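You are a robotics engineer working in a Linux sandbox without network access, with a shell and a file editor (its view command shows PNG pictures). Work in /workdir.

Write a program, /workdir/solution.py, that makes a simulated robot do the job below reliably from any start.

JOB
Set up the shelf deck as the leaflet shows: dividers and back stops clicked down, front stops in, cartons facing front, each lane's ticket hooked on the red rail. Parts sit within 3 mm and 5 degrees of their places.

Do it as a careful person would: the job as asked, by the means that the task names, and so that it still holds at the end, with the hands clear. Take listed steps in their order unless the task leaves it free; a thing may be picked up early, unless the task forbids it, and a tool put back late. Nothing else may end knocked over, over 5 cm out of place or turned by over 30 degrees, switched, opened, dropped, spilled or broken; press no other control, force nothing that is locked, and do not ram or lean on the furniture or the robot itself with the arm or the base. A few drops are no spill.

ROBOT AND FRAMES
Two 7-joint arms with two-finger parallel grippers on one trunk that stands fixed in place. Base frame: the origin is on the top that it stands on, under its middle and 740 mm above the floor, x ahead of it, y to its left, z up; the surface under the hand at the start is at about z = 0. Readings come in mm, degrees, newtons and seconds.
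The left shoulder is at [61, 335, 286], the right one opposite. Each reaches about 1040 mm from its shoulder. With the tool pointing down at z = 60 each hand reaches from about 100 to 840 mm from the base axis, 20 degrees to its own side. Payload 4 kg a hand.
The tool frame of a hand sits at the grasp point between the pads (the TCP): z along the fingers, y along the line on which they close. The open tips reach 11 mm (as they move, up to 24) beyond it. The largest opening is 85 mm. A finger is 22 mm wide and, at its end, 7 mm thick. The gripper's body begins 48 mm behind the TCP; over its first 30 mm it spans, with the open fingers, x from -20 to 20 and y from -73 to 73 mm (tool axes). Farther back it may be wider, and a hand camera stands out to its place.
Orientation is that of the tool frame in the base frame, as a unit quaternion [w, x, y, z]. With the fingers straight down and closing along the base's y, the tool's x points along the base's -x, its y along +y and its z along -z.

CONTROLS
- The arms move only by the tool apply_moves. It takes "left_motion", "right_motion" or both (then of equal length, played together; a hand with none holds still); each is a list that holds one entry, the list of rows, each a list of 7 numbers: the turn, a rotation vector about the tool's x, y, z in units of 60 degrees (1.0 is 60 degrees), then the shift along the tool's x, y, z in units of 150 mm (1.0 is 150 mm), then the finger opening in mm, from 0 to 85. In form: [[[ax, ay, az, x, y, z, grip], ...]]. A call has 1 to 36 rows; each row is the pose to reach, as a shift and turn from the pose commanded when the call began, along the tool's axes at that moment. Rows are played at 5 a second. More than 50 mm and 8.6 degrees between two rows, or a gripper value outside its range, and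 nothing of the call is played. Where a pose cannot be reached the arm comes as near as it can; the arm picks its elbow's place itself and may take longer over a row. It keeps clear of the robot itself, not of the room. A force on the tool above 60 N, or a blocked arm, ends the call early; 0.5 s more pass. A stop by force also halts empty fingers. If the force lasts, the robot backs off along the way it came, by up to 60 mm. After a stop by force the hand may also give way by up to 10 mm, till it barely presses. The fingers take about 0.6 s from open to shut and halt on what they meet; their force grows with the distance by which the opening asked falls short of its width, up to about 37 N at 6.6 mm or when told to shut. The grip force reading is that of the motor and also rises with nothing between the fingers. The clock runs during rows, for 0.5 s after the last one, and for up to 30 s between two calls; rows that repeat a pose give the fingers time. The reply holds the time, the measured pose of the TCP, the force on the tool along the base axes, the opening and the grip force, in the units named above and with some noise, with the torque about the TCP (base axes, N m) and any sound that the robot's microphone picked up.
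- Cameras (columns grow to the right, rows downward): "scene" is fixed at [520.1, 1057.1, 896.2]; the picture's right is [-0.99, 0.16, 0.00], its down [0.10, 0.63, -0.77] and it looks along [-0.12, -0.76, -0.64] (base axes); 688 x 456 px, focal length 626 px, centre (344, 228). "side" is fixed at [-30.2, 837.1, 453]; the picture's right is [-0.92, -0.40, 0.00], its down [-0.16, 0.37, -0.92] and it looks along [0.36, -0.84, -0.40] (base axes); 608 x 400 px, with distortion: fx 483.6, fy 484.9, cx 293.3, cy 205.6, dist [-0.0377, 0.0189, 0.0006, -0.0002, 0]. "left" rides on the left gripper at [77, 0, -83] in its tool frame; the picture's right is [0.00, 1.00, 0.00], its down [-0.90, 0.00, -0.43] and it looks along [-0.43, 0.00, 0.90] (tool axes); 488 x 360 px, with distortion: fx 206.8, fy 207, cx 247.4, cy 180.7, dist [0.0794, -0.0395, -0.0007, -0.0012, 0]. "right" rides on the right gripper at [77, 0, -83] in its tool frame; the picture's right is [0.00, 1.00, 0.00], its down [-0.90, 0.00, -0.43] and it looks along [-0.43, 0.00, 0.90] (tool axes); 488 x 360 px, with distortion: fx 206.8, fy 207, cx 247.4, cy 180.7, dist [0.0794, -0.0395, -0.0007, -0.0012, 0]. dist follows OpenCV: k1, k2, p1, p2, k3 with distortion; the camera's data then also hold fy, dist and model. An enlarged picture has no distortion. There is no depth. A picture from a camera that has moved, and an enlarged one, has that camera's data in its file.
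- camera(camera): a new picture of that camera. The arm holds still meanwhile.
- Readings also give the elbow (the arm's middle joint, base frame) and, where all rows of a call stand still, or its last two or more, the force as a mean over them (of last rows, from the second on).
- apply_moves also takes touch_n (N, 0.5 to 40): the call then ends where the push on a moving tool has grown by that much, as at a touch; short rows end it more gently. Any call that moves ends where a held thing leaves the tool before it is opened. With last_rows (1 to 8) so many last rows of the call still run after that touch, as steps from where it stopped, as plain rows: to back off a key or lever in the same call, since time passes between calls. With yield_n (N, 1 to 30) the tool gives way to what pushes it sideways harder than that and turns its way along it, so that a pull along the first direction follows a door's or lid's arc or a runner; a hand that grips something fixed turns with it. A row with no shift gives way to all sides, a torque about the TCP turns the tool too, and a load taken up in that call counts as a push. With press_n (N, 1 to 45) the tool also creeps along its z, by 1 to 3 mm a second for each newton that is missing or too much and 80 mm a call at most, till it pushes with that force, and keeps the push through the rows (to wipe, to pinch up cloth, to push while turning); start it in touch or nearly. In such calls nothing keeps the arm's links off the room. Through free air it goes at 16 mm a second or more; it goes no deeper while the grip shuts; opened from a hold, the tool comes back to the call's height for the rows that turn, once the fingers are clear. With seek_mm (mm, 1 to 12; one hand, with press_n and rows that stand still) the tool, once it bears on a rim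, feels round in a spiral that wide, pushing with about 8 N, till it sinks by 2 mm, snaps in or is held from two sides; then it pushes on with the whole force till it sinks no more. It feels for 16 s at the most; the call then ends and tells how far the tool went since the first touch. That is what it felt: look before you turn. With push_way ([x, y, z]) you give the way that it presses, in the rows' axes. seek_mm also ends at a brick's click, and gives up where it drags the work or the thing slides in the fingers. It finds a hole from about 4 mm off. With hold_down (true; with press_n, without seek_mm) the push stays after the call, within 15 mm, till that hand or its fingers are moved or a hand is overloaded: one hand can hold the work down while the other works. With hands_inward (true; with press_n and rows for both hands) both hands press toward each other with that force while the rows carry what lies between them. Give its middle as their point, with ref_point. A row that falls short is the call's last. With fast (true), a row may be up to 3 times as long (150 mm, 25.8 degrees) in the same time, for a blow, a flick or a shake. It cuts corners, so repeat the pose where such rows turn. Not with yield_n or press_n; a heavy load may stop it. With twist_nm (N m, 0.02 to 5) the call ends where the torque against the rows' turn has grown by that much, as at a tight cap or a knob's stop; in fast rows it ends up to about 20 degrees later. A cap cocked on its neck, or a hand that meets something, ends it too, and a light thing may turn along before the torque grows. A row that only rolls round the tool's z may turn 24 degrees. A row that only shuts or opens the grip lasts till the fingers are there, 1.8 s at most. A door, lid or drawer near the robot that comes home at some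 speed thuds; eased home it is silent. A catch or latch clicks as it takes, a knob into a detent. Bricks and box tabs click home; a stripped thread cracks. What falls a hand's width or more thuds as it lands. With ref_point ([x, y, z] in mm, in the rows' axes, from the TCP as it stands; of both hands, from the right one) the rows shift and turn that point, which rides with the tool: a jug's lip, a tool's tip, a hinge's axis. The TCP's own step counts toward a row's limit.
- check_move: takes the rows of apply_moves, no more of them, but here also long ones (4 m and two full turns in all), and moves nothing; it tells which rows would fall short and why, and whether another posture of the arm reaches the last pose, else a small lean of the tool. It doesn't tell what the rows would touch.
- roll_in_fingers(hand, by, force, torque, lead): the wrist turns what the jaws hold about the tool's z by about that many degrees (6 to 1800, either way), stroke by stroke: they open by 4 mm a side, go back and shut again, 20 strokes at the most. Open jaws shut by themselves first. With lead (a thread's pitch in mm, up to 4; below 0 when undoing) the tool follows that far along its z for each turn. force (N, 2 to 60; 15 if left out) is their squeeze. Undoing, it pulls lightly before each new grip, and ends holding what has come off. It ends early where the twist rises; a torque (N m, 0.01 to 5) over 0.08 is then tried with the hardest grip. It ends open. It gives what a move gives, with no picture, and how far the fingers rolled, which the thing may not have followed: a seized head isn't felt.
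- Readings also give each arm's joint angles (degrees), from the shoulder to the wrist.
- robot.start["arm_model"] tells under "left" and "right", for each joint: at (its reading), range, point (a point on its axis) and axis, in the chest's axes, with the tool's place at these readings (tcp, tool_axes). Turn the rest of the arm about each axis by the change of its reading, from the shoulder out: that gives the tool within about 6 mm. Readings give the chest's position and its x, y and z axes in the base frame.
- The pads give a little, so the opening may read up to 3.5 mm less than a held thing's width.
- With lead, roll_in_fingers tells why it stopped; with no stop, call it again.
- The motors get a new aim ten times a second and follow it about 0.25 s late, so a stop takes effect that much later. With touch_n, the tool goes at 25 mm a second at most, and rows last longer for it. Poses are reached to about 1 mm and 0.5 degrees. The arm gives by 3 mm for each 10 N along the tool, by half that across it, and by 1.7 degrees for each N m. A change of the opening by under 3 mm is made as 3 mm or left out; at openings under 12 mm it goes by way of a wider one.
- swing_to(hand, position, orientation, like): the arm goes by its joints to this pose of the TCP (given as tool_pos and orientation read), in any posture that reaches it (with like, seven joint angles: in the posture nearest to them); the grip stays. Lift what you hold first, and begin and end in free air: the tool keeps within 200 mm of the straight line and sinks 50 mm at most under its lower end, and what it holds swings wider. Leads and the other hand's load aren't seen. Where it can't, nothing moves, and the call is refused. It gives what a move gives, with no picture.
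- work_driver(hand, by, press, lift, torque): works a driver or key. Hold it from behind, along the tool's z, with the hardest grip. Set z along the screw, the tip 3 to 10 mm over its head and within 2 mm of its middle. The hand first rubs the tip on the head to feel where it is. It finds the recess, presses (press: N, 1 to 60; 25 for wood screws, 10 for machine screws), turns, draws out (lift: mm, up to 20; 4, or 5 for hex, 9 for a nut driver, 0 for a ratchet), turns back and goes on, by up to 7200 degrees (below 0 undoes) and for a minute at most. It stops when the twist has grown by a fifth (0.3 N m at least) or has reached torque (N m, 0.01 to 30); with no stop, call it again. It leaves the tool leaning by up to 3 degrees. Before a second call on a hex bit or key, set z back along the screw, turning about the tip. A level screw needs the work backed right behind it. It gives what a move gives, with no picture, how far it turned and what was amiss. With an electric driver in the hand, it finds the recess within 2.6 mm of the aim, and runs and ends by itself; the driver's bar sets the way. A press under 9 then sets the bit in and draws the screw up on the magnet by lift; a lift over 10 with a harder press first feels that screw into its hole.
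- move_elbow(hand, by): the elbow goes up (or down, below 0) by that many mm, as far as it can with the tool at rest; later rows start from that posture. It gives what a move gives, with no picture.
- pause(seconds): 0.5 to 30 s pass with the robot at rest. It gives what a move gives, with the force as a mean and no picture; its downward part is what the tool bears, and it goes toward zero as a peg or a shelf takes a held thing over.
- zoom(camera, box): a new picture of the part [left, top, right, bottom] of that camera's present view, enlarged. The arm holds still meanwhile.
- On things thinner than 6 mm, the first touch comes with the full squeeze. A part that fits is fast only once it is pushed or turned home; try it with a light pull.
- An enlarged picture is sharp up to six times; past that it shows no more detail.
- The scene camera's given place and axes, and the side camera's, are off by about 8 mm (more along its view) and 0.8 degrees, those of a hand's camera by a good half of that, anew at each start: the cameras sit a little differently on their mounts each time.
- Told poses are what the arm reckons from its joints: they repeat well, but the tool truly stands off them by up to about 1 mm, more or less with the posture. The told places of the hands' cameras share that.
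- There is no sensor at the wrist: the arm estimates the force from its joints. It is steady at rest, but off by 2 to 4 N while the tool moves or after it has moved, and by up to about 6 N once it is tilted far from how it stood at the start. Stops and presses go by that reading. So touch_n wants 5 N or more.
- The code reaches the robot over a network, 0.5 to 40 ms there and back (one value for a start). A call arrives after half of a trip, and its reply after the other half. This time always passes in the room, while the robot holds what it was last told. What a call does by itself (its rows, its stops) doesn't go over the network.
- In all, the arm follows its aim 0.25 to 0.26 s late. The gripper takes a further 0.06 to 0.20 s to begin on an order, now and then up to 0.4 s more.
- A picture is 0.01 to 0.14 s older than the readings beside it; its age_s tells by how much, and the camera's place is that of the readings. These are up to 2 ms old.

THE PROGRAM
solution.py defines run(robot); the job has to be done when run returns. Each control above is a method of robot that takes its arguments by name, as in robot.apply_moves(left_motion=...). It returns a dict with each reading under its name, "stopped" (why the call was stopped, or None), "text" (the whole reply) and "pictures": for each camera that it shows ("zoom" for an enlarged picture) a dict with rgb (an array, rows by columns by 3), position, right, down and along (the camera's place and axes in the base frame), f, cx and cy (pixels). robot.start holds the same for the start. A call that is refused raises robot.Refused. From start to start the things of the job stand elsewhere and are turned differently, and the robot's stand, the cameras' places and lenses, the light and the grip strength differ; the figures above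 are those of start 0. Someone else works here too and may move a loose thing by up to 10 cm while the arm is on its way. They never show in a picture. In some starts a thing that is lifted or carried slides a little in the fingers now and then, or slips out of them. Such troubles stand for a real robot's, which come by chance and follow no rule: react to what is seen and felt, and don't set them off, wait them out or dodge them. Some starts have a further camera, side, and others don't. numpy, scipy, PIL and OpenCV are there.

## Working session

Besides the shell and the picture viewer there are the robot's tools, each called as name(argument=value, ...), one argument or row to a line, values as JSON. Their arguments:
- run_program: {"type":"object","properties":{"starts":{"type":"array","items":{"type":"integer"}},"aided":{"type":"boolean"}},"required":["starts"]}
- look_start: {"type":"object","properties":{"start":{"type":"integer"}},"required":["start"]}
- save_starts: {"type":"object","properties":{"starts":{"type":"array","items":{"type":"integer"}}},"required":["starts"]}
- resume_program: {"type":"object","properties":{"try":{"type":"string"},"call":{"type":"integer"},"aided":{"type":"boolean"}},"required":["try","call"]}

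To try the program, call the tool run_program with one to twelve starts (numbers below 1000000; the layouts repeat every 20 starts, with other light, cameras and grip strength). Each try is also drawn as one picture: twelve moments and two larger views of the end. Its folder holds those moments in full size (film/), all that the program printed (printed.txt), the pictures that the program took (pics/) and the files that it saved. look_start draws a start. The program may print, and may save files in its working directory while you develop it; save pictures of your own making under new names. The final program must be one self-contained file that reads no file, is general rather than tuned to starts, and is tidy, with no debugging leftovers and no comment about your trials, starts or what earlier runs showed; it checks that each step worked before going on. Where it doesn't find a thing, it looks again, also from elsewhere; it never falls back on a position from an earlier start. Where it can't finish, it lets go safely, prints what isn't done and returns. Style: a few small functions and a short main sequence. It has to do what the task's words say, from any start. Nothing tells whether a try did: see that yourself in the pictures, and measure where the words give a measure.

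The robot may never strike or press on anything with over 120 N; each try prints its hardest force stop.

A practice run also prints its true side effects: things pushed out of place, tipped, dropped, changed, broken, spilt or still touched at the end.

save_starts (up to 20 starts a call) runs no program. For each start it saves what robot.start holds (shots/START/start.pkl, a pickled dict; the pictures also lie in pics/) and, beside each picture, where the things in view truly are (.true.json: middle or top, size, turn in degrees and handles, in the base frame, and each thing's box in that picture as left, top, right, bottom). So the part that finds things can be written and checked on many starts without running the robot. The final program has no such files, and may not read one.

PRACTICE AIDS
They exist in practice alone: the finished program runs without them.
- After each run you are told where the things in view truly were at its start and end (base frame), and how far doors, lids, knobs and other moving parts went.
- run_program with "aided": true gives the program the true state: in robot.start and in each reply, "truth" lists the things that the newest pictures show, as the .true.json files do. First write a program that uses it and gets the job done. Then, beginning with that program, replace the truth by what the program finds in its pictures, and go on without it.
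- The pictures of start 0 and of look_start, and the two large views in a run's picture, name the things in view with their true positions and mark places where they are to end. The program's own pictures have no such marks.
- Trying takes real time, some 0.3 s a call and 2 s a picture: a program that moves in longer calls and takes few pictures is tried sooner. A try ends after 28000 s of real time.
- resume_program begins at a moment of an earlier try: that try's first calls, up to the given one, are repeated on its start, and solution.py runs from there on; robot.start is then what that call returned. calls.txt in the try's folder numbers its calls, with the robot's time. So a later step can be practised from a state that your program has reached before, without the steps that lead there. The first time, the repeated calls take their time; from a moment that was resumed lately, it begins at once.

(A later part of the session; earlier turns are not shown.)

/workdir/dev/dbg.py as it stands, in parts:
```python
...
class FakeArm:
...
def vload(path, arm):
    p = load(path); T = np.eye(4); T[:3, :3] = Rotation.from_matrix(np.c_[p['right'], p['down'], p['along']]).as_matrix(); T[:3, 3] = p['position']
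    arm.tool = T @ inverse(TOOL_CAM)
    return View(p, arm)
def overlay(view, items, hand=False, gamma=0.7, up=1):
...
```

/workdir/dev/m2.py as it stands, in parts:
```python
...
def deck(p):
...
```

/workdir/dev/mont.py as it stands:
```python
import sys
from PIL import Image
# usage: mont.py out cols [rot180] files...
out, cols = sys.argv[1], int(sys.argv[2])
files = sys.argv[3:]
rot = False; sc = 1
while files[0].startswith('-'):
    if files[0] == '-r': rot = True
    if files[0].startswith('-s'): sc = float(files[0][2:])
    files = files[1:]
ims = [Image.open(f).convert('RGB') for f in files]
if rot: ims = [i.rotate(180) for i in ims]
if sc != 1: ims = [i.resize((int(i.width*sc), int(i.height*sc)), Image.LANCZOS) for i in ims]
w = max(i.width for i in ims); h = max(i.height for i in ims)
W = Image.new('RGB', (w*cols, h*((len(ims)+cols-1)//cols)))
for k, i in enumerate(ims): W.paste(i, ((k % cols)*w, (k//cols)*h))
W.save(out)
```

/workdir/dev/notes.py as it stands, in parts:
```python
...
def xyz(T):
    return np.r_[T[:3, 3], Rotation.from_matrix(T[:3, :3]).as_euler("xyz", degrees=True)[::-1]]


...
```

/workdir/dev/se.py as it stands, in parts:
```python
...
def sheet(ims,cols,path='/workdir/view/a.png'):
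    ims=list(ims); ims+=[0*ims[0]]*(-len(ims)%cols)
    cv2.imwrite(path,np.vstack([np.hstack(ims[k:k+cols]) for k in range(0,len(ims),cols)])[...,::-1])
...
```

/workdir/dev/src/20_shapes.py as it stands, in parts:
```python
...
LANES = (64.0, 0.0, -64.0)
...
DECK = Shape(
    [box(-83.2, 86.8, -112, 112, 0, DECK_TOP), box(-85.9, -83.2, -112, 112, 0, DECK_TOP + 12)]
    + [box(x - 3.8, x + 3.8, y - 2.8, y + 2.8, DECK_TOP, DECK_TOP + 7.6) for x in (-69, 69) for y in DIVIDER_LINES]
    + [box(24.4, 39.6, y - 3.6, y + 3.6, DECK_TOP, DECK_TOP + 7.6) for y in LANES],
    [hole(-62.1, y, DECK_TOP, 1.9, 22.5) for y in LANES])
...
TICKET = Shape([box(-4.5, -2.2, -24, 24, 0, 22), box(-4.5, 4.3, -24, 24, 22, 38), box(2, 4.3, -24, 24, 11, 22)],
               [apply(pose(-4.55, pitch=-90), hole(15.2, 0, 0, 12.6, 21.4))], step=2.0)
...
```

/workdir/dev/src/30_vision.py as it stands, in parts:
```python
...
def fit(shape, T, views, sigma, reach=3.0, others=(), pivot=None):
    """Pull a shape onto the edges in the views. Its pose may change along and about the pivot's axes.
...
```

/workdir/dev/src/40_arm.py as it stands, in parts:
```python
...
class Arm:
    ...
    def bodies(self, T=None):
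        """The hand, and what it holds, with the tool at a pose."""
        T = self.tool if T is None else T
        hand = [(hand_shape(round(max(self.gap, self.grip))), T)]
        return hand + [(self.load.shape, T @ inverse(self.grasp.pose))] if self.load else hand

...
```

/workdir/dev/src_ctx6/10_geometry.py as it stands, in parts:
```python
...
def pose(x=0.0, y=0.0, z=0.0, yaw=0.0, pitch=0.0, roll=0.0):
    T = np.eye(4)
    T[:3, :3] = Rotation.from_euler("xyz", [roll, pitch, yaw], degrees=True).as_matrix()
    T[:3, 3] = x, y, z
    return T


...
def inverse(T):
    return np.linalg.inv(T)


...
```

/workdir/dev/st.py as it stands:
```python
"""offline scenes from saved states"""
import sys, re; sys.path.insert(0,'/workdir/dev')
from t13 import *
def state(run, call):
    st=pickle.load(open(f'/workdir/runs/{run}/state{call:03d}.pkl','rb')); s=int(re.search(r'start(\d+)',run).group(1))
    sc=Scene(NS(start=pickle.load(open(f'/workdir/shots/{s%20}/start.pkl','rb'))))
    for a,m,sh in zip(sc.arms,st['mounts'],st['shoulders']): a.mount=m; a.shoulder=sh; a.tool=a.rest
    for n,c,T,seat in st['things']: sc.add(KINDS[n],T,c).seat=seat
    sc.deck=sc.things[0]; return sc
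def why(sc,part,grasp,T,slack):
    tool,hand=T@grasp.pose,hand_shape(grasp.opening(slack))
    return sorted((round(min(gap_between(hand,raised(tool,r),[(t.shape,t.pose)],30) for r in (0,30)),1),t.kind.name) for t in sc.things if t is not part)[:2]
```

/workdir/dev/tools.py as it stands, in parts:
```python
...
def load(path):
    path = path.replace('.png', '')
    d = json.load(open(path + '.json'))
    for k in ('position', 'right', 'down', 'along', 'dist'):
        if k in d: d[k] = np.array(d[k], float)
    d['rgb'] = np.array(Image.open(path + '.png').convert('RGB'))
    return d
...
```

```bash
cd /workdir/dev && cat > t37.py <<'E'
from sv import *
run=sys.argv[1]; d=f'/workdir/runs/{run}'; last=int(sorted(glob.glob(d+'/state*.pkl'),key=lambda f:int(re.findall(r'(\d+)\.pkl',f)[0]))[-1].split('state')[-1][:-4])
st=pickle.load(open(f'{d}/state{last:03d}.pkl','rb')); sc=state(run,last)
print('shifts',[S[:3,3] for S in st['shifts']],'deck',xyz(sc.deck.pose))
fs=sorted([f for f in glob.glob(d+'/pics/*.png')],key=lambda f:int(f.split('/')[-1].split('_')[0]))[-10:]
arms={a.name:FakeArm(a.mount) for a in sc.arms}; views=[]
for f in fs:
    k=f.split('_')[-1][:-4]
    if k!='zoom': cur=k
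    else: views.append(vload(f,arms[cur]))
ims=[]
for v in views:
    D,q=fit(DECK,sc.deck.pose,[v],(2,2,0.3,0,0,0.3),3,sc.bodies(sc.deck)); out=[]; items=[(DECK,D,(255,0,255))]
    for y in LANES:
        seat=D@pose(-84.5,y,24); T,qq=fit(TICKET,seat,[v],(1,3,0.3,0.3,0.3,1),4,[b for b in sc.bodies() if b[0] is not TICKET]); out.append(f'{(inverse(seat)@T)[1,3]:.1f}({qq:.2f})'); items.append((TICKET,T))
    print(xyz(D)[[0,1,3]],round(q,2),*out); ims.append(overlay(v,items))
sheet(ims,'/workdir/view/a.png',3)
E
for r in 021_start47 021_start41 021_start48; do python3 t37.py $r; done
```

```text
shifts [array([-0.91, -0.18,  0.29]), array([-0.66, -0.48,  0.42])] deck [351.5  169.44  -0.03   0.11  -0.01  -0.02]
[353.84 170.02   0.1 ] 0.91 2.2(0.84) 0.8(0.89) -0.5(0.78)
[353.13 169.84   0.18] 0.93 2.1(0.82) 0.9(0.85) -0.6(0.73)
[352.82 169.44   0.12] 0.89 2.2(0.97) 1.4(0.95) -0.3(0.86)
[351.5  169.44   0.11] 0.0 0.1(0.62) 0.0(0.00) -0.8(0.74)
[353.3  169.97   0.13] 1.0 2.0(0.74) 0.2(0.88) -0.9(0.84)
shifts [array([ 0.13, -0.01,  0.29]), array([ 1.04,  0.14, -0.19])] deck [353.49 170.06  -0.04   0.02   0.02  -0.03]
[352.85 170.22   0.01] 0.95 -0.7(0.78) -0.6(0.83) -0.5(0.75)
[352.65 169.92   0.04] 0.91 -0.8(0.67) -0.6(0.77) -0.3(0.79)
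[353.09 169.75   0.02] 0.93 -0.4(0.96) -0.3(0.92) -0.2(0.89)
[353.49 170.06   0.02] 0.0 -0.6(0.81) -0.0(0.00) 0.7(0.67)
[353.26 170.49   0.03] 1.0 -0.8(0.73) -0.9(0.66) -0.5(0.98)
shifts [array([0.42, 0.52, 0.13]), array([1.09, 0.1 , 0.18])] deck [353.63  70.75  -0.02  -0.17   0.01  -0.  ]
[354.14  70.32  -0.2 ] 0.95 1.6(0.73) -0.8(0.81) -2.7(0.74)
[353.66  69.86  -0.14] 0.9 1.8(0.86) -0.3(0.75) -0.6(0.68)
[353.75  69.95  -0.13] 0.98 1.8(1.00) -0.4(0.79) 1.0(0.72)
[353.63  70.75  -0.17] 0.0 2.6(1.00) 0.0(0.00) -3.4(0.60)
[353.93  70.91  -0.15] 0.96 1.7(0.84) -0.8(0.73) -2.4(0.96)
```

View /workdir/view/a.png

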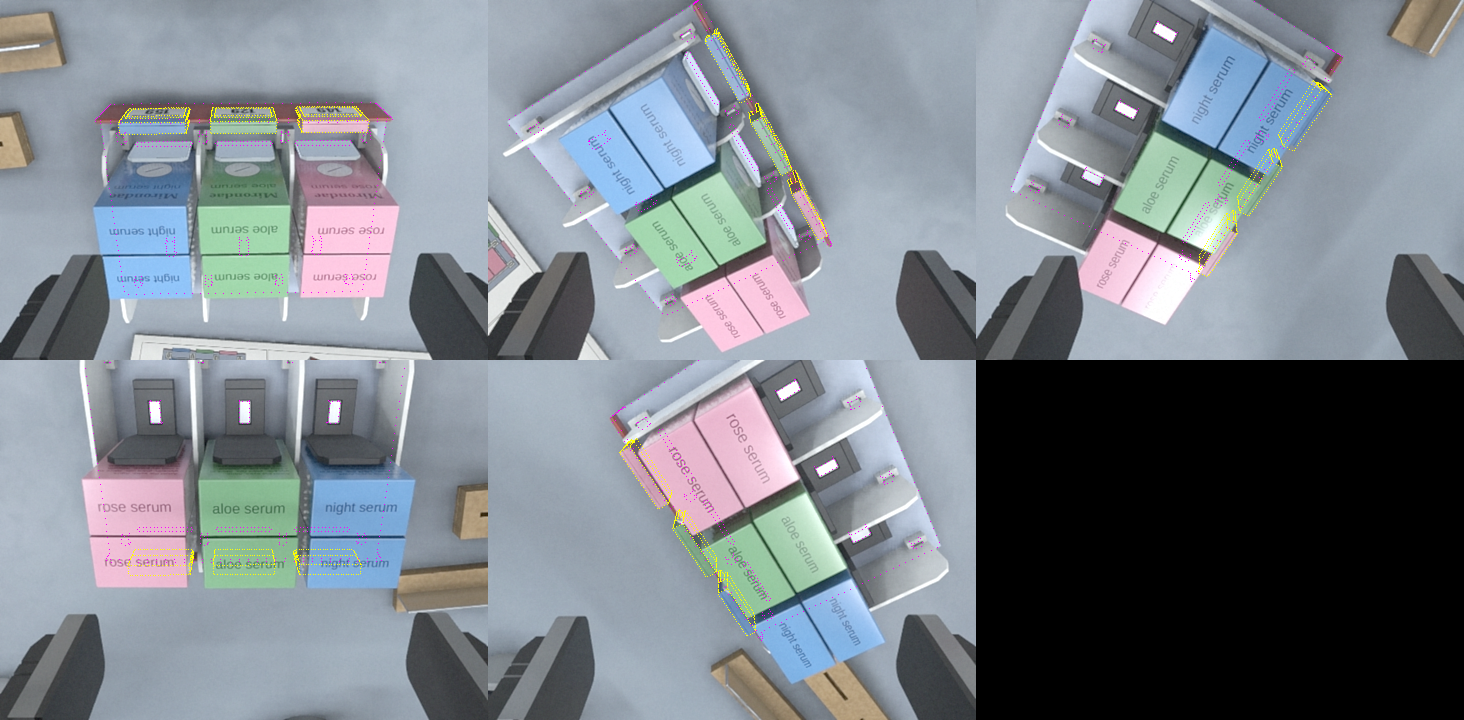

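```bash
cd /workdir && python3 dev/mont.py view/a.png 2 runs/021_start47/s946_hold*.jpg runs/021_start47/s955_sits*.jpg runs/021_start47/s1003_hold*.jpg runs/021_start47/s1012_sits*.jpg runs/021_start48/s1053_hold*.jpg runs/021_start48/s1062_sits*.jpg runs/021_start48/s1084_hold*.jpg runs/021_start48/s1093_sits*.jpg; for s in 47 48; do awk '/plan ticket/{p=1} p' runs/021_start$s/log.txt | grep "anchor\|bearings\|  sits" | cut -c6-120; done
```

```text
c944 1253.8    bearings 2 0.66 [-0.97 0.09 0.30]
c944 1253.8    anchor left 0.84 153 [-0.21 -0.13 -0.02] [-1.01 -0.58 -0.03]
c944 1253.8    anchor right 0.78 67 [0.53 0.15 -0.06] [-0.49 -0.82 0.39]
c953 1263.4    bearings 2 0.94 [-0.22 -0.11 -0.24]
c953 1263.4    anchor left 0.84 151 [-0.01 -0.13 -0.05] [-1.00 -0.46 0.02]
c953 1263.4    anchor right 0.92 65 [-0.04 -0.06 -0.02] [-0.45 -0.76 0.41]
c955 1263.4   sits 0.88 [0.53 -0.60 -0.85 0.02 -0.33 -0.51] 1.13 0.61
c970 1281.3    bearings 2 0.85 [-0.37 0.10 -0.33]
c970 1281.3    anchor left 0.87 161 [-0.05 -0.07 -0.15] [-0.94 -0.39 0.17]
c970 1281.3    anchor right 0.92 54 [0.06 -0.00 -0.01] [-0.51 -0.76 0.42]
c979 1290.7    bearings 2 0.88 [0.07 -0.19 0.03]
c979 1290.7    anchor left 0.85 143 [-0.03 -0.21 -0.12] [-0.91 -0.18 0.29]
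c979 1290.7    anchor right 0.96 68 [0.15 -0.28 0.00] [-0.66 -0.48 0.42]
c981 1290.7   sits 0.81 [0.83 -0.36 0.03 -0.04 -0.53 0.33] 0.74 0.63
c1001 1323.3    bearings 2 0.94 [1.28 0.90 0.05]
c1001 1323.3    anchor left 0.00 0 [0.00 0.00 0.00] [-0.91 -0.18 0.29]
c1001 1323.3    anchor right 0.95 137 [0.01 -0.06 0.09] [-0.67 -0.42 0.33]
c1010 1332.4    bearings 2 0.96 [-0.02 0.03 0.05]
c1010 1332.4    anchor left 0.00 0 [0.00 0.00 0.00] [-0.91 -0.18 0.29]
c1010 1332.4    anchor right 0.97 125 [0.05 0.00 0.07] [-0.72 -0.42 0.25]
c1012 1332.4   sits 0.91 [0.00 0.12 0.27 -0.05 0.08 0.51] 0.31 0.51
c933 1221.2    bearings 2 0.77 [-0.03 -1.55 -0.14]
c933 1221.2    anchor left 0.00 0 [0.00 0.00 0.00] [0.36 0.58 0.10]
c933 1221.2    anchor right 0.77 165 [0.01 -0.04 0.01] [0.92 -0.09 0.10]
c942 1230.1    bearings 2 0.86 [0.02 -0.91 0.18]
c942 1230.1    anchor left 0.95 38 [-0.13 0.07 0.02] [0.49 0.51 0.08]
c942 1230.1    anchor right 0.83 143 [0.02 -0.00 -0.07] [0.90 -0.09 0.17]
c944 1230.1   sits 0.92 [-0.15 1.81 -0.37 -0.34 0.48 0.02] 1.96 0.59
c1051 1384.9    bearings 2 0.85 [-0.30 -0.11 -0.26]
c1051 1384.9    anchor left 0.85 169 [0.04 -0.00 -0.05] [0.45 0.51 0.13]
c1051 1384.9    anchor right 0.94 54 [-0.19 -0.05 -0.01] [1.10 -0.04 0.18]
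c1060 1393.9    bearings 2 0.83 [0.05 -0.05 0.03]
c1060 1393.9    anchor left 0.81 145 [0.02 -0.01 0.00] [0.42 0.52 0.13]
c1060 1393.9    anchor right 0.91 45 [0.00 -0.15 -0.01] [1.09 0.10 0.18]
c1062 1393.9   sits 0.87 [0.74 0.63 -0.85 -0.12 -0.48 0.17] 1.23 0.53
c1082 1424.9    bearings 2 0.94 [0.25 0.52 0.24]
c1082 1424.9    anchor left 0.00 0 [0.00 0.00 0.00] [0.42 0.52 0.13]
c1082 1424.9    anchor right 0.91 140 [0.56 0.51 -0.04] [0.54 -0.40 0.22]
c1091 1433.7    bearings 2 0.93 [-0.34 0.01 0.24]
c1091 1433.7    anchor left 0.00 1 [0.00 0.00 0.00] [0.42 0.52 0.13]
c1091 1433.7    anchor right 0.90 126 [0.03 0.08 -0.14] [0.51 -0.49 0.36]
c1093 1433.7   sits 0.78 [-0.00 -0.50 -0.44 -0.05 0.67 -0.80] 0.69 1.04
```

View /workdir/view/a.png

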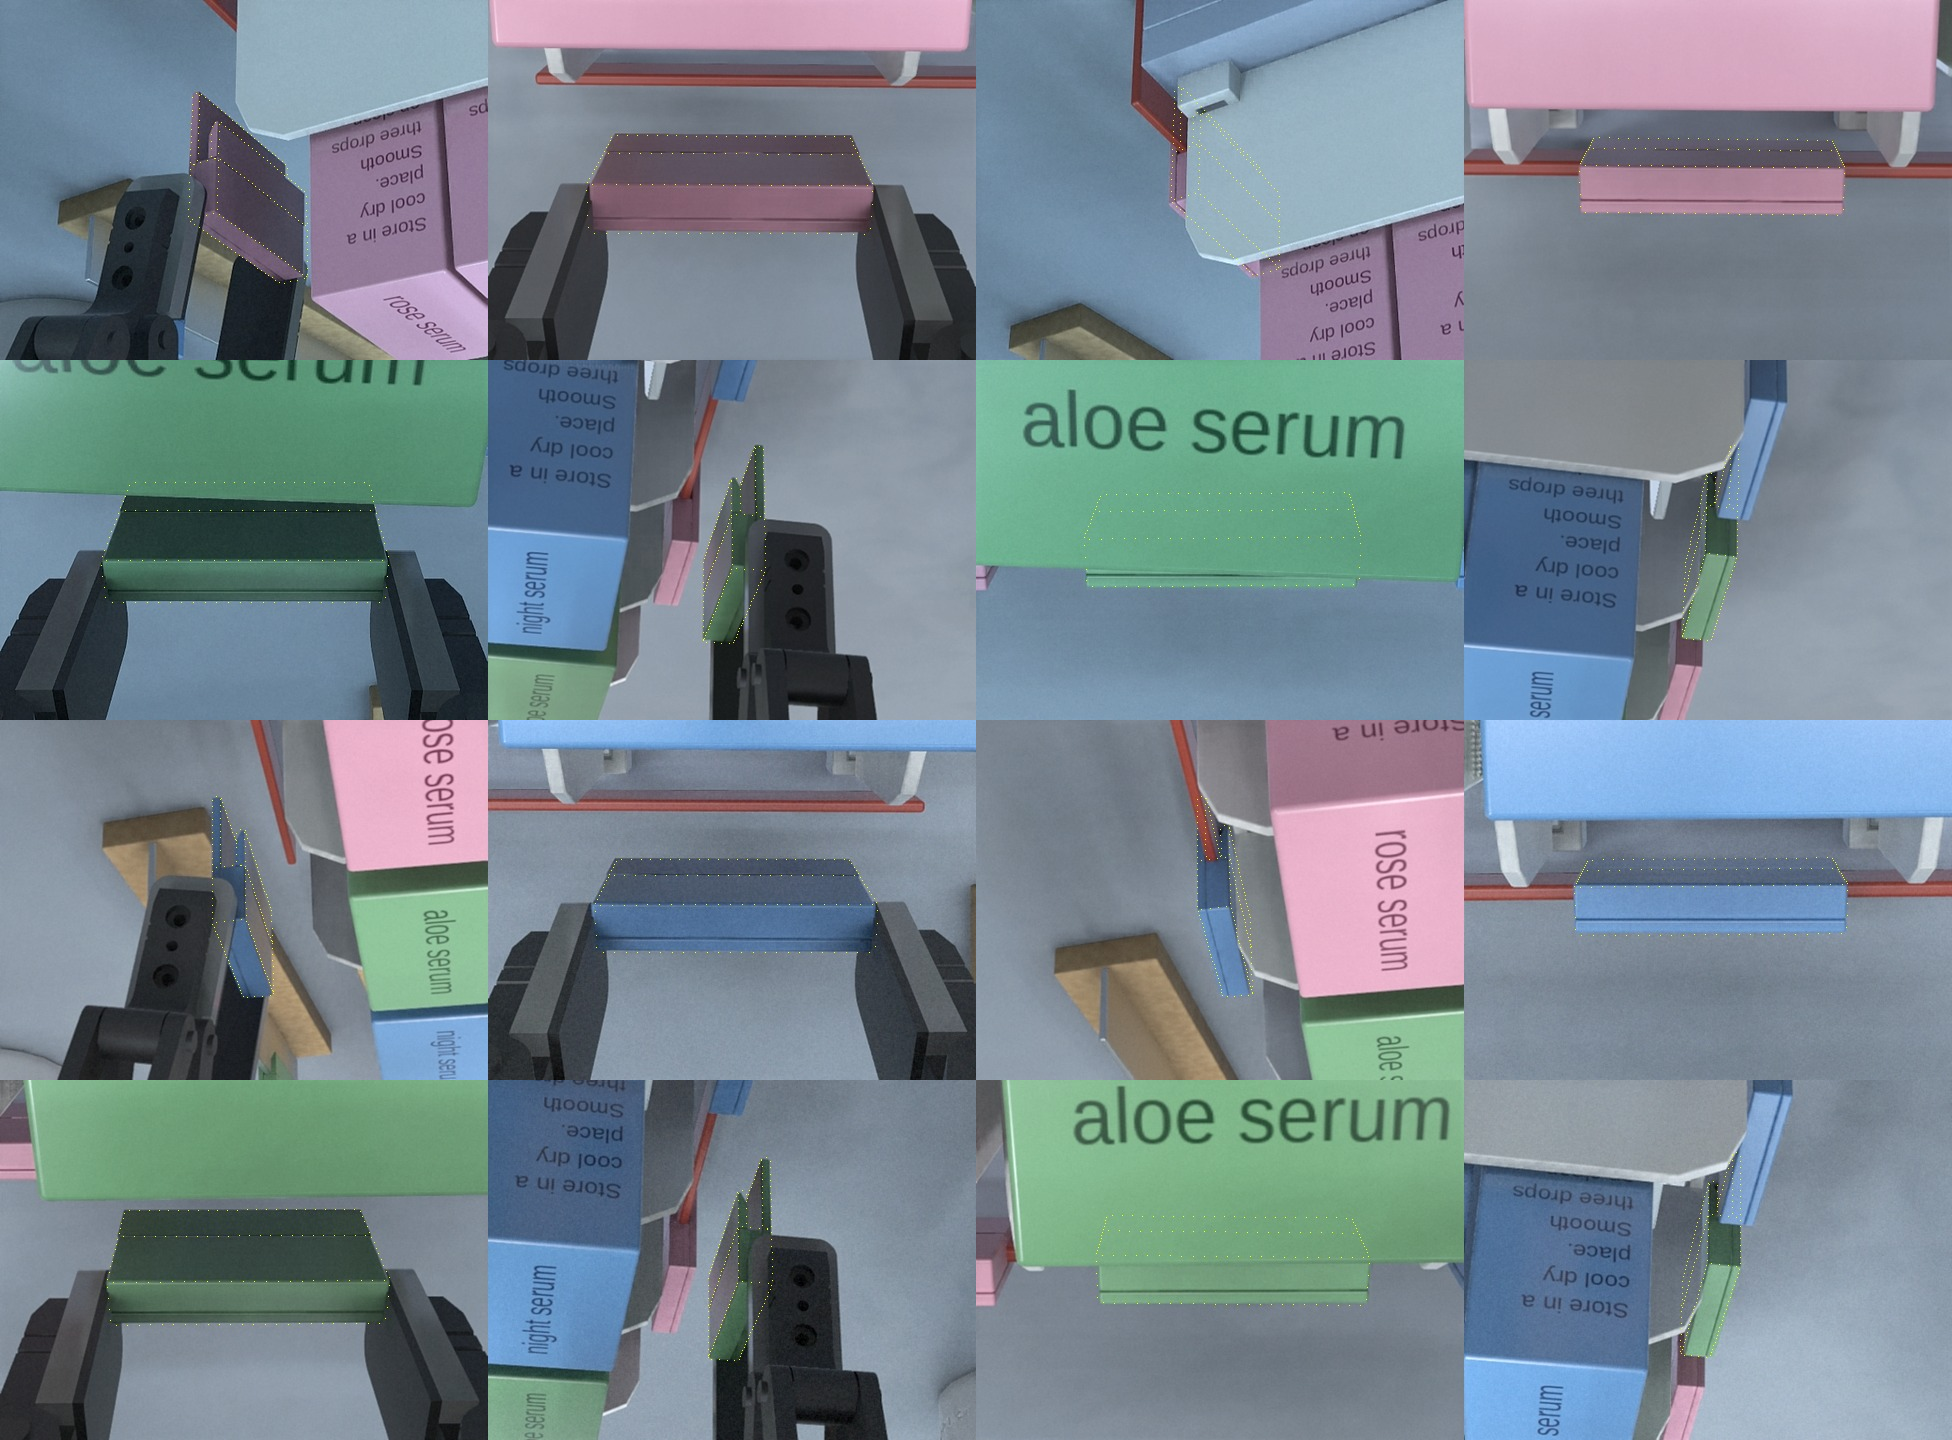

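```bash
cd /workdir && wc -l dev/src/* && cat dev/src/90_main.py
```

```text
  170 dev/src/10_geometry.py
   61 dev/src/20_shapes.py
  103 dev/src/25_kinds.py
  195 dev/src/30_vision.py
  148 dev/src/35_search.py
  197 dev/src/40_arm.py
  132 dev/src/45_scene.py
  215 dev/src/50_survey.py
  121 dev/src/55_recover.py
  150 dev/src/60_plan.py
  232 dev/src/70_handle.py
  123 dev/src/90_main.py
 1847 total
# ---------------------------------------------------------------- the job

ATTEMPTS = 14
Step = collections.namedtuple("Step", "kind colour place")


def steps(lanes):
    """The leaflet's steps in their order: a kind of part, its colour if that matters, and its place on the deck."""
    outer_first = [(lanes[k], LANES[k]) for k in (0, 2, 1)]
    return ([Step(DIVIDERS, None, pose(0, y, DECK_TOP)) for y in DIVIDER_LINES]
            + [Step(BACK_STOPS, None, pose(32, y, DECK_TOP)) for y in LANES]
            + [Step(FRONT_STOPS, None, pose(-62.1, y, DECK_TOP - 12)) for y in LANES]
            + [Step(CARTONS, colour, pose(x, y, DECK_TOP)) for x in (-6.7, -42.2) for colour, y in outer_first]
            + [Step(TICKETS, colour, pose(-84.5, y, DECK_TOP - 10)) for colour, y in outer_first])


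def still_open(scene, job):
    return [step for step in job if not scene.occupant(step.kind, step.place)]


def take(scene, parts, places):
    """Get one of some parts into a hand that can bring it to one of some places. Returns that arm and place."""
    part, arm, grasp, final_grasp, goal = plan(scene, parts, places)
    if not arm.load:
        pick(scene, arm, part, grasp, scene.deck.pose @ goal @ grasp.pose if final_grasp is grasp else None)
    if final_grasp is grasp:
        return arm, goal
    hand_over(scene, arm, final_grasp)
    return arm.other, goal


def make_way(scene, parts):
    """Put aside what is in a hand, else a loose part that stands close to some parts; else shift one of these."""
    bodies = [(part.shape, part.pose) for part in parts]
    gaps = {t: gap_between(t.shape, t.pose, bodies, 60) for t in scene.loose_parts() if t.kind not in RACKS and t not in parts}
    held = [arm.load for arm in scene.arms if arm.load]
    for part in held or sorted((t for t in gaps if gaps[t] < 60), key=gaps.get) + parts:
        with contextlib.suppress(Blocked):
            note("ASIDE", part.kind.name, part.pose)  #DEV
            return set_down(scene, *take(scene, [part], free_places(scene, part)))
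    for part in [part for part in parts if not held and not part.kind.soft]:
        with contextlib.suppress(Blocked):
            return drag(scene, *plan_drag(scene, part))
    for arm in scene.arms:
        arm.mishaps.clear()


def bring(scene, kind, colour, place):
    """One try at bringing a part to its place. One that has fallen onto the deck is taken first."""
    parts = [t for t in scene.loose_parts() if t.kind is kind and colour in (None, t.colour)]
    parts = [t for t in parts if DECK.distance(apply(inverse(scene.deck.pose), t.middle * [1, 1, 0.05])) < 0] or parts
    places = [(0, place)] + kind.two_sided * [(0, place @ HALF_TURN)] + kind.soft * [(6, raised(place, 14))]
    try:
        arm, goal = take(scene, parts, places)
    except Blocked:
        make_way(scene, parts)
        raise
    part = arm.load
    put(scene, arm, goal)
    part.seat = raised(goal, place[2, 3] - goal[2, 3])
    withdraw(scene, arm)
    if not sits(scene, part):
        raise Missing(part)
    for arm in scene.arms:
        arm.mishaps.clear()


def carry_on(scene, job):
    """Find what is lost, or else try the first step that is still open."""
    try:
        if scene.lost:
            find_again(scene, scene.lost[0])
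            scene.lost.pop(0)
        else:
            keep(scene)  #DEV
            bring(scene, *still_open(scene, job)[0])
    except Stuck:
        untangle(scene)
        raise


def work_through(scene, job):
    """Do the steps in their order. Where something goes wrong, go on from there."""
    troubles = collections.Counter()
    while scene.lost or still_open(scene, job):
        try:
            carry_on(scene, job)
        except (Failed, scene.robot.Refused) as trouble:
            note("TROUBLE", trouble)  #DEV
            if isinstance(trouble, Missing):
                scene.lose(trouble.thing)
            troubles[len(still_open(scene, job))] += 5 if isinstance(trouble, Unseen) else 1
            if max(troubles.values()) >= ATTEMPTS:
                raise Failed(str(trouble)) from trouble


def clear_away(scene, arm):
    """Put down what a hand still holds, and take the hand away from the work."""
    with contextlib.suppress(Failed, scene.robot.Refused):
        if arm.load:
            make_way(scene, [arm.load])
    with contextlib.suppress(Failed, scene.robot.Refused):
        if arm.load:
            arm.move(raised(arm.tool, -arm.load.corners[:, 2].min()), 5, touch_n=6)
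            release(arm, PICK_SLACK)
        park(scene, arm)


def run(robot):
    robot = Counted(robot)  #DEV
    scene, job = Scene(robot), []
    try:
        job = steps(survey_until_done(scene))
        scene.lanes = [job[k].colour for k in (10, 12, 11)]  #DEV
        work_through(scene, job)
        check_parts(scene, look_about(scene, scene.deck.pose[:3, 3] + [-50, 0, 80], 130)[1])
        work_through(scene, job)
    except (Failed, robot.Refused) as trouble:
        note("FAILED", trouble)  #DEV
        left = [" ".join(filter(None, (step.colour, step.kind.name))) for step in still_open(scene, job)]
        print(f"Stopped, as {trouble}. Not done:", ", ".join(left) or "the whole job")
    for arm in sorted(scene.arms, key=lambda arm: not arm.load):
        clear_away(scene, arm)
```

```bash
cd /workdir && cat dev/src/70_handle.py
```

```text
# ---------------------------------------------------------------- handling the parts

def refit(shape, T, guesses, views, *arguments):
    """Fit a shape from where it was, and from the likeliest of the poses to which it may have slid."""
    likeliest = guesses[sum(edge_scores(shape, guesses, view, 2) for view in views).argmax()]
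    stayed, slid = (fit(shape, U, views, *arguments) for U in (T, likeliest))
    return slid if slid[1] > stayed[1] + 0.06 else stayed


def take_bearings(scene):
    """Look at the deck, to follow it where it has slid and to take out the arms' own small errors."""
    deck, others = scene.deck, scene.bodies(scene.deck)
    views = [arm.look(deck.corners, 25) for arm in scene.arms if arm.faces(deck.middle)]
    if not views:
        return
    slides = deck.pose @ spread_over(np.arange(-16, 17, 2), np.arange(-16, 17, 2), range(-5, 6))
    T, quality = refit(DECK, deck.pose, slides, views, (3, 3, 0, 0, 0, 1), 3, others)
    distance, angle = offset(T, deck.pose)
    note("   bearings", len(views), quality, untwist(inverse(deck.pose) @ T)[[0, 1, 5]])  #DEV
    shot("deck", views, [(DECK, T)]) if quality < 0.6 or distance > 1 else None  #DEV
    if quality < 0.35:
        raise Missing(deck)
    if distance > 0.9 or angle > 0.25:
        note("MOVED deck", quality, untwist(inverse(deck.pose) @ T)[[0, 1, 5]])  #DEV
        scene.move_deck(T)
    for view in views:
        T, quality = fit(DECK, deck.pose, [view], (0.5, 0.5, 0.3, 0, 0, 0), 1.5, scene.bodies(deck))
        if quality > 0.6:
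            view.arm.correct(deck.pose @ inverse(T))
        note("   anchor", view.arm.name, quality, Edges(DECK, T, view, 1, others).count, T[:3, 3] - deck.pose[:3, 3], view.arm.shift[:3, 3])  #DEV


def watch(scene, arm, part, keep_clear):
    """Bring a free hand's camera to where it sees much of a part, clear of the poses that the other hand will take."""
    points, hindrances = apply(part.pose, part.shape.points), scene.bodies(part) + arm.other.bodies()

    def sight(T):
        camera = T @ arm.eye
        seen = ~np.any([s.hides(apply(inverse(U), points), apply(inverse(U), camera[:3, 3])) for s, U in hindrances], axis=0)
        q = apply(inverse(camera), points[seen])
        uv = q[:, :2] / np.maximum(q[:, 2:], 1)
        uv = uv[(np.abs(uv) < 0.5).all(1)]
        if len(uv) < 3 or not hands_clear(keep_clear, T, 40):
            return 0
        return cv2.contourArea(cv2.convexHull(uv.astype(np.float32))) * len(uv) / len(points)

    spots = [arm.viewpoint(part.middle, -arm.side * azimuth, 62, distance)
             for azimuth in (80, 100, 120, 140) for distance in (340, 390)]
    options = [(sight(T) / (1 + 0.2 * arm.strain(T)), T) for T in spots if arm.strain(T) < 4]
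    present = sight(arm.tool)
    for merit, T in sorted(options, key=lambda option: -option[0])[:4]:
        if present >= 0.55 * merit or gap_between(hand_shape(85), T, scene.bodies(), 25) >= 25 and go(scene, arm, T):
            break


def close_views(scene, part):
    return [arm.look(part.corners, 20) for arm in scene.arms if arm.faces(part.middle)]


def measure_hold(scene, arm):
    """Find how a part really sits between the fingers."""
    part, views = arm.load, close_views(scene, arm.load)
    pivot = arm.tool @ pose(z=tip_reach(arm.grasp.width) - 10)
    slides = np.array([pivot @ pose(x, 0, z, pitch=turn) for x in range(-12, 13, 2) for z in range(-6, 19, 2)
                       for turn in range(-30, 31, 3)]) @ inverse(pivot) @ part.pose
    T, quality = refit(part.shape, part.pose, slides, views, (3, 0.5, 3, 0.4, 5, 0.3), 2.5, scene.bodies(part), pivot)
    note("  hold", len(views), quality, untwist(inverse(pivot) @ T @ inverse(part.pose) @ pivot))  #DEV
    shot("hold " + part.kind.name, views, [(part.shape, T)])  #DEV
    if quality > 0.3:
        part.pose = T
    if part.kind.prints:
        face_front(scene, part, views)
    arm.grasp = Grasp(inverse(part.pose) @ arm.tool, arm.grasp.width)


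def grip(arm, part, grasp):
    """Close on a part, gently if it is soft, and tell whether it is held. The pads bring it into line with themselves."""
    arm.fingers(grasp.width - 2.5 if part.kind.soft else 0)
    if not arm.holds():
        arm.play([arm.tool] * 2)
    note("  grip", arm.gap, arm.squeeze, arm.force)  #DEV
    if not arm.holds() or abs(arm.gap - grasp.width) > 3.5:
        arm.fingers(min(85, max(arm.gap, grasp.width) + PICK_SLACK))
        return False
    error = untwist(inverse(part.pose @ grasp.pose) @ arm.tool) * [1, 0, 1, 0, 1, 0]
    arm.load, arm.grasp = part, Grasp(grasp.pose @ twist(error), grasp.width)
    return True


def release(arm, slack):
    opening, arm.load = arm.grasp.opening(slack), None
    arm.fingers(opening)


def reach_for(arm, tool):
    """Feel the way down to a pose at a part, and tell whether nothing was in the way."""
    arm.play([raised(backed(tool), (arm.tool - backed(tool))[2, 3])] * 2)
    arm.play(arm.line(arm.tool, backed(tool), 10) + arm.line(backed(tool), tool, 5), touch_n=12)
    note("  at", untwist(inverse(tool) @ arm.tool), arm.force)  #DEV
    return offset(arm.tool, tool)[0] < 3


def pick(scene, arm, part, grasp, onward=None):
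    """Look at a part once more from above and take it, if the arm can then get on to a further pose."""
    arm.grip = 85
    tool = part.pose @ grasp.pose
    travel(scene, arm, scene.overhead([(hand_shape(grasp.opening(PICK_SLACK)), backed(tool))], backed(tool)))
    way = [raised(arm.tool, 30)] + arm.line(arm.tool, backed(tool)) + [tool]
    make_room(scene, arm, way)
    if onward is not None and not arm.risk(onward):
        A, B = (raised(T, 200 - min(tool[2, 3], onward[2, 3])) for T in (tool, onward))
        make_room(scene, arm, way + [A] + arm.line(A, B) + [onward], 0)
    view = arm.look(part.corners, 25)
    T, quality = fit(part.shape, part.pose, [view], (3, 3, 0.3, 0.2, 0.2, 3), 3.5, scene.bodies(part), pose(*part.middle))
    note("  seen", quality, T[:3, 3] - part.pose[:3, 3], offset(T, part.pose)[1])  #DEV
    shot("pick " + part.kind.name, [view], [(part.shape, T)])  #DEV
    if quality > 0.35:
        part.pose = part.origin = T
        arm.grip = grasp.opening(PICK_SLACK)
        if reach_for(arm, T @ grasp.pose) and grip(arm, part, grasp):
            return arm.play(arm.line(arm.tool, raised(arm.tool, 24), 8))
        arm.move(backed(arm.tool), 10)
        withdraw(scene, arm)
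    arm.mishaps.append(tool)
    raise Missing(part)


def hand_over(scene, giver, grasp):
    """Pass the part in one hand to the other, which takes it by another grasp."""
    taker, part, back = giver.other, giver.load, pose(z=-70)
    cost, T = meeting(scene, giver, giver.grasp, grasp)
    if cost == np.inf:
        raise Failed(f"the hands cannot meet to pass the {part.kind.name}")
    park(scene, taker)
    travel(scene, giver, T @ giver.grasp.pose)
    taker.grip = 85
    if go(scene, taker, part.pose @ grasp.pose @ back):
        measure_hold(scene, giver)
        taker.grip, tool = grasp.opening(2 * PICK_SLACK), part.pose @ grasp.pose
        taker.play(taker.line(taker.tool, tool @ back) + [tool @ back])
        taker.move(tool, 5, touch_n=12)
        note("  taker at", untwist(inverse(tool) @ taker.tool))  #DEV
        if offset(taker.tool, tool)[0] < 3 and grip(taker, part, grasp):
            release(giver, 2 * PICK_SLACK)
    idle = taker if giver.load else giver
    idle.move(idle.tool @ back, 20)
    idle.grip = 85
    park(scene, idle)
    if giver.load:
        taker.mishaps.append(T @ grasp.pose)
        raise Failed(f"the hands cannot meet to pass the {part.kind.name}")


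def height_over(arm, goal):
    return arm.load.pose[2, 3] - goal[2, 3]


def push_home(arm, goal):
    """Feel for the hole if the held part has landed on its rim, click the part down, and tell whether it is home."""
    kind = arm.load.kind
    note("  touch", height_over(arm, goal), (arm.load.pose[:3, 3] - goal[:3, 3])[:2], arm.force)  #DEV
    clicked = False
    if height_over(arm, goal) > 3.5 and not kind.soft:
        clicked = arm.press(12, seek_mm=3)
        note("  SOUGHT", height_over(arm, goal), (arm.load.pose[:3, 3] - goal[:3, 3])[:2], arm.force)  #DEV
        arm.press(2)
    if height_over(arm, goal) > 3.5:
        return False
    if kind.clicks:
        for force in (22, 34, 45):
            clicked = clicked or arm.press(force)
        note("  pressed", clicked, height_over(arm, goal), arm.force)  #DEV
        arm.press(2)
    return clicked or not kind.clicks


def put(scene, arm, place):
    """Line the held part up over its place on the deck, seat it and let go."""
    part, kind = arm.load, arm.load.kind

    def way():
        return [scene.deck.pose @ pose(x, 0, z) @ place @ arm.grasp.pose for x, z in (kind.hover, kind.gate, (0, -1.5))]

    travel(scene, arm, way()[0])
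    watch(scene, arm.other, part, way() + [raised(arm.tool, 80)])
    take_bearings(scene)
    measure_hold(scene, arm)
    hover, gate, home = way()
    if offset(arm.tool, hover)[1] > 40 or crowding(scene, part, arm.grasp, scene.deck.pose @ place, PUT_SLACK) == np.inf:
        raise Failed(f"the {kind.name} sits awkwardly in the hand")
    make_room(scene, arm, [raised(hover, 80), hover, gate, home])
    arm.play(arm.line(arm.tool, hover) + arm.line(hover, gate, 5) + arm.line(gate, home, 4), touch_n=7)
    if not push_home(arm, scene.deck.pose @ place):
        arm.mishaps.append(home)
        raise Failed(f"the {kind.name} does not go in")
    release(arm, PUT_SLACK)


def set_down(scene, arm, place):
    """Stand the held part on the bare top."""
    part, goal = arm.load, scene.deck.pose @ place
    travel(scene, arm, raised(goal, 40) @ arm.grasp.pose)
    watch(scene, arm.other, part, [raised(arm.tool, by) for by in (-40, 0, 80)])
    measure_hold(scene, arm)
    arm.move(raised(goal, 15) @ arm.grasp.pose, 15)
    arm.move(raised(goal, -1.5) @ arm.grasp.pose, 4, touch_n=6)
    release(arm, PICK_SLACK)
    withdraw(scene, arm)
    scene.lose(part)


def drag(scene, arm, part, start, shift):
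    """Slide a low part along the top with the shut finger tips pressed on it."""
    arm.grip = 0
    travel(scene, arm, raised(start, 30))
    make_room(scene, arm, [start, shift @ start])
    arm.move(raised(start, -8), 4, touch_n=6)
    arm.move(shift @ arm.tool, 4, press_n=7, push_way=(-arm.tool[2, :3]).tolist())
    withdraw(scene, arm)
    part.pose = shift @ part.pose
    scene.lose(part)


def sits(scene, part):
    """Look whether a part sits where it should on the deck."""
    take_bearings(scene)
    seat = part.pose = scene.deck.pose @ part.seat
    views = close_views(scene, part)
    part.pose, quality = fit(part.shape, seat, views, (2, 2, 2, 2, 2, 2), 3, scene.bodies(part), seat @ pose(*part.shape.middle))
    note("  sits", quality, untwist(inverse(seat) @ part.pose), *offset(seat @ pose(*part.shape.middle), part.pose @ pose(*part.shape.middle)))  #DEV
    shot("sits " + part.kind.name, views, [(part.shape, part.pose)])  #DEV
    return quality > 0.3 and is_near(part.kind, part.pose, seat)
```

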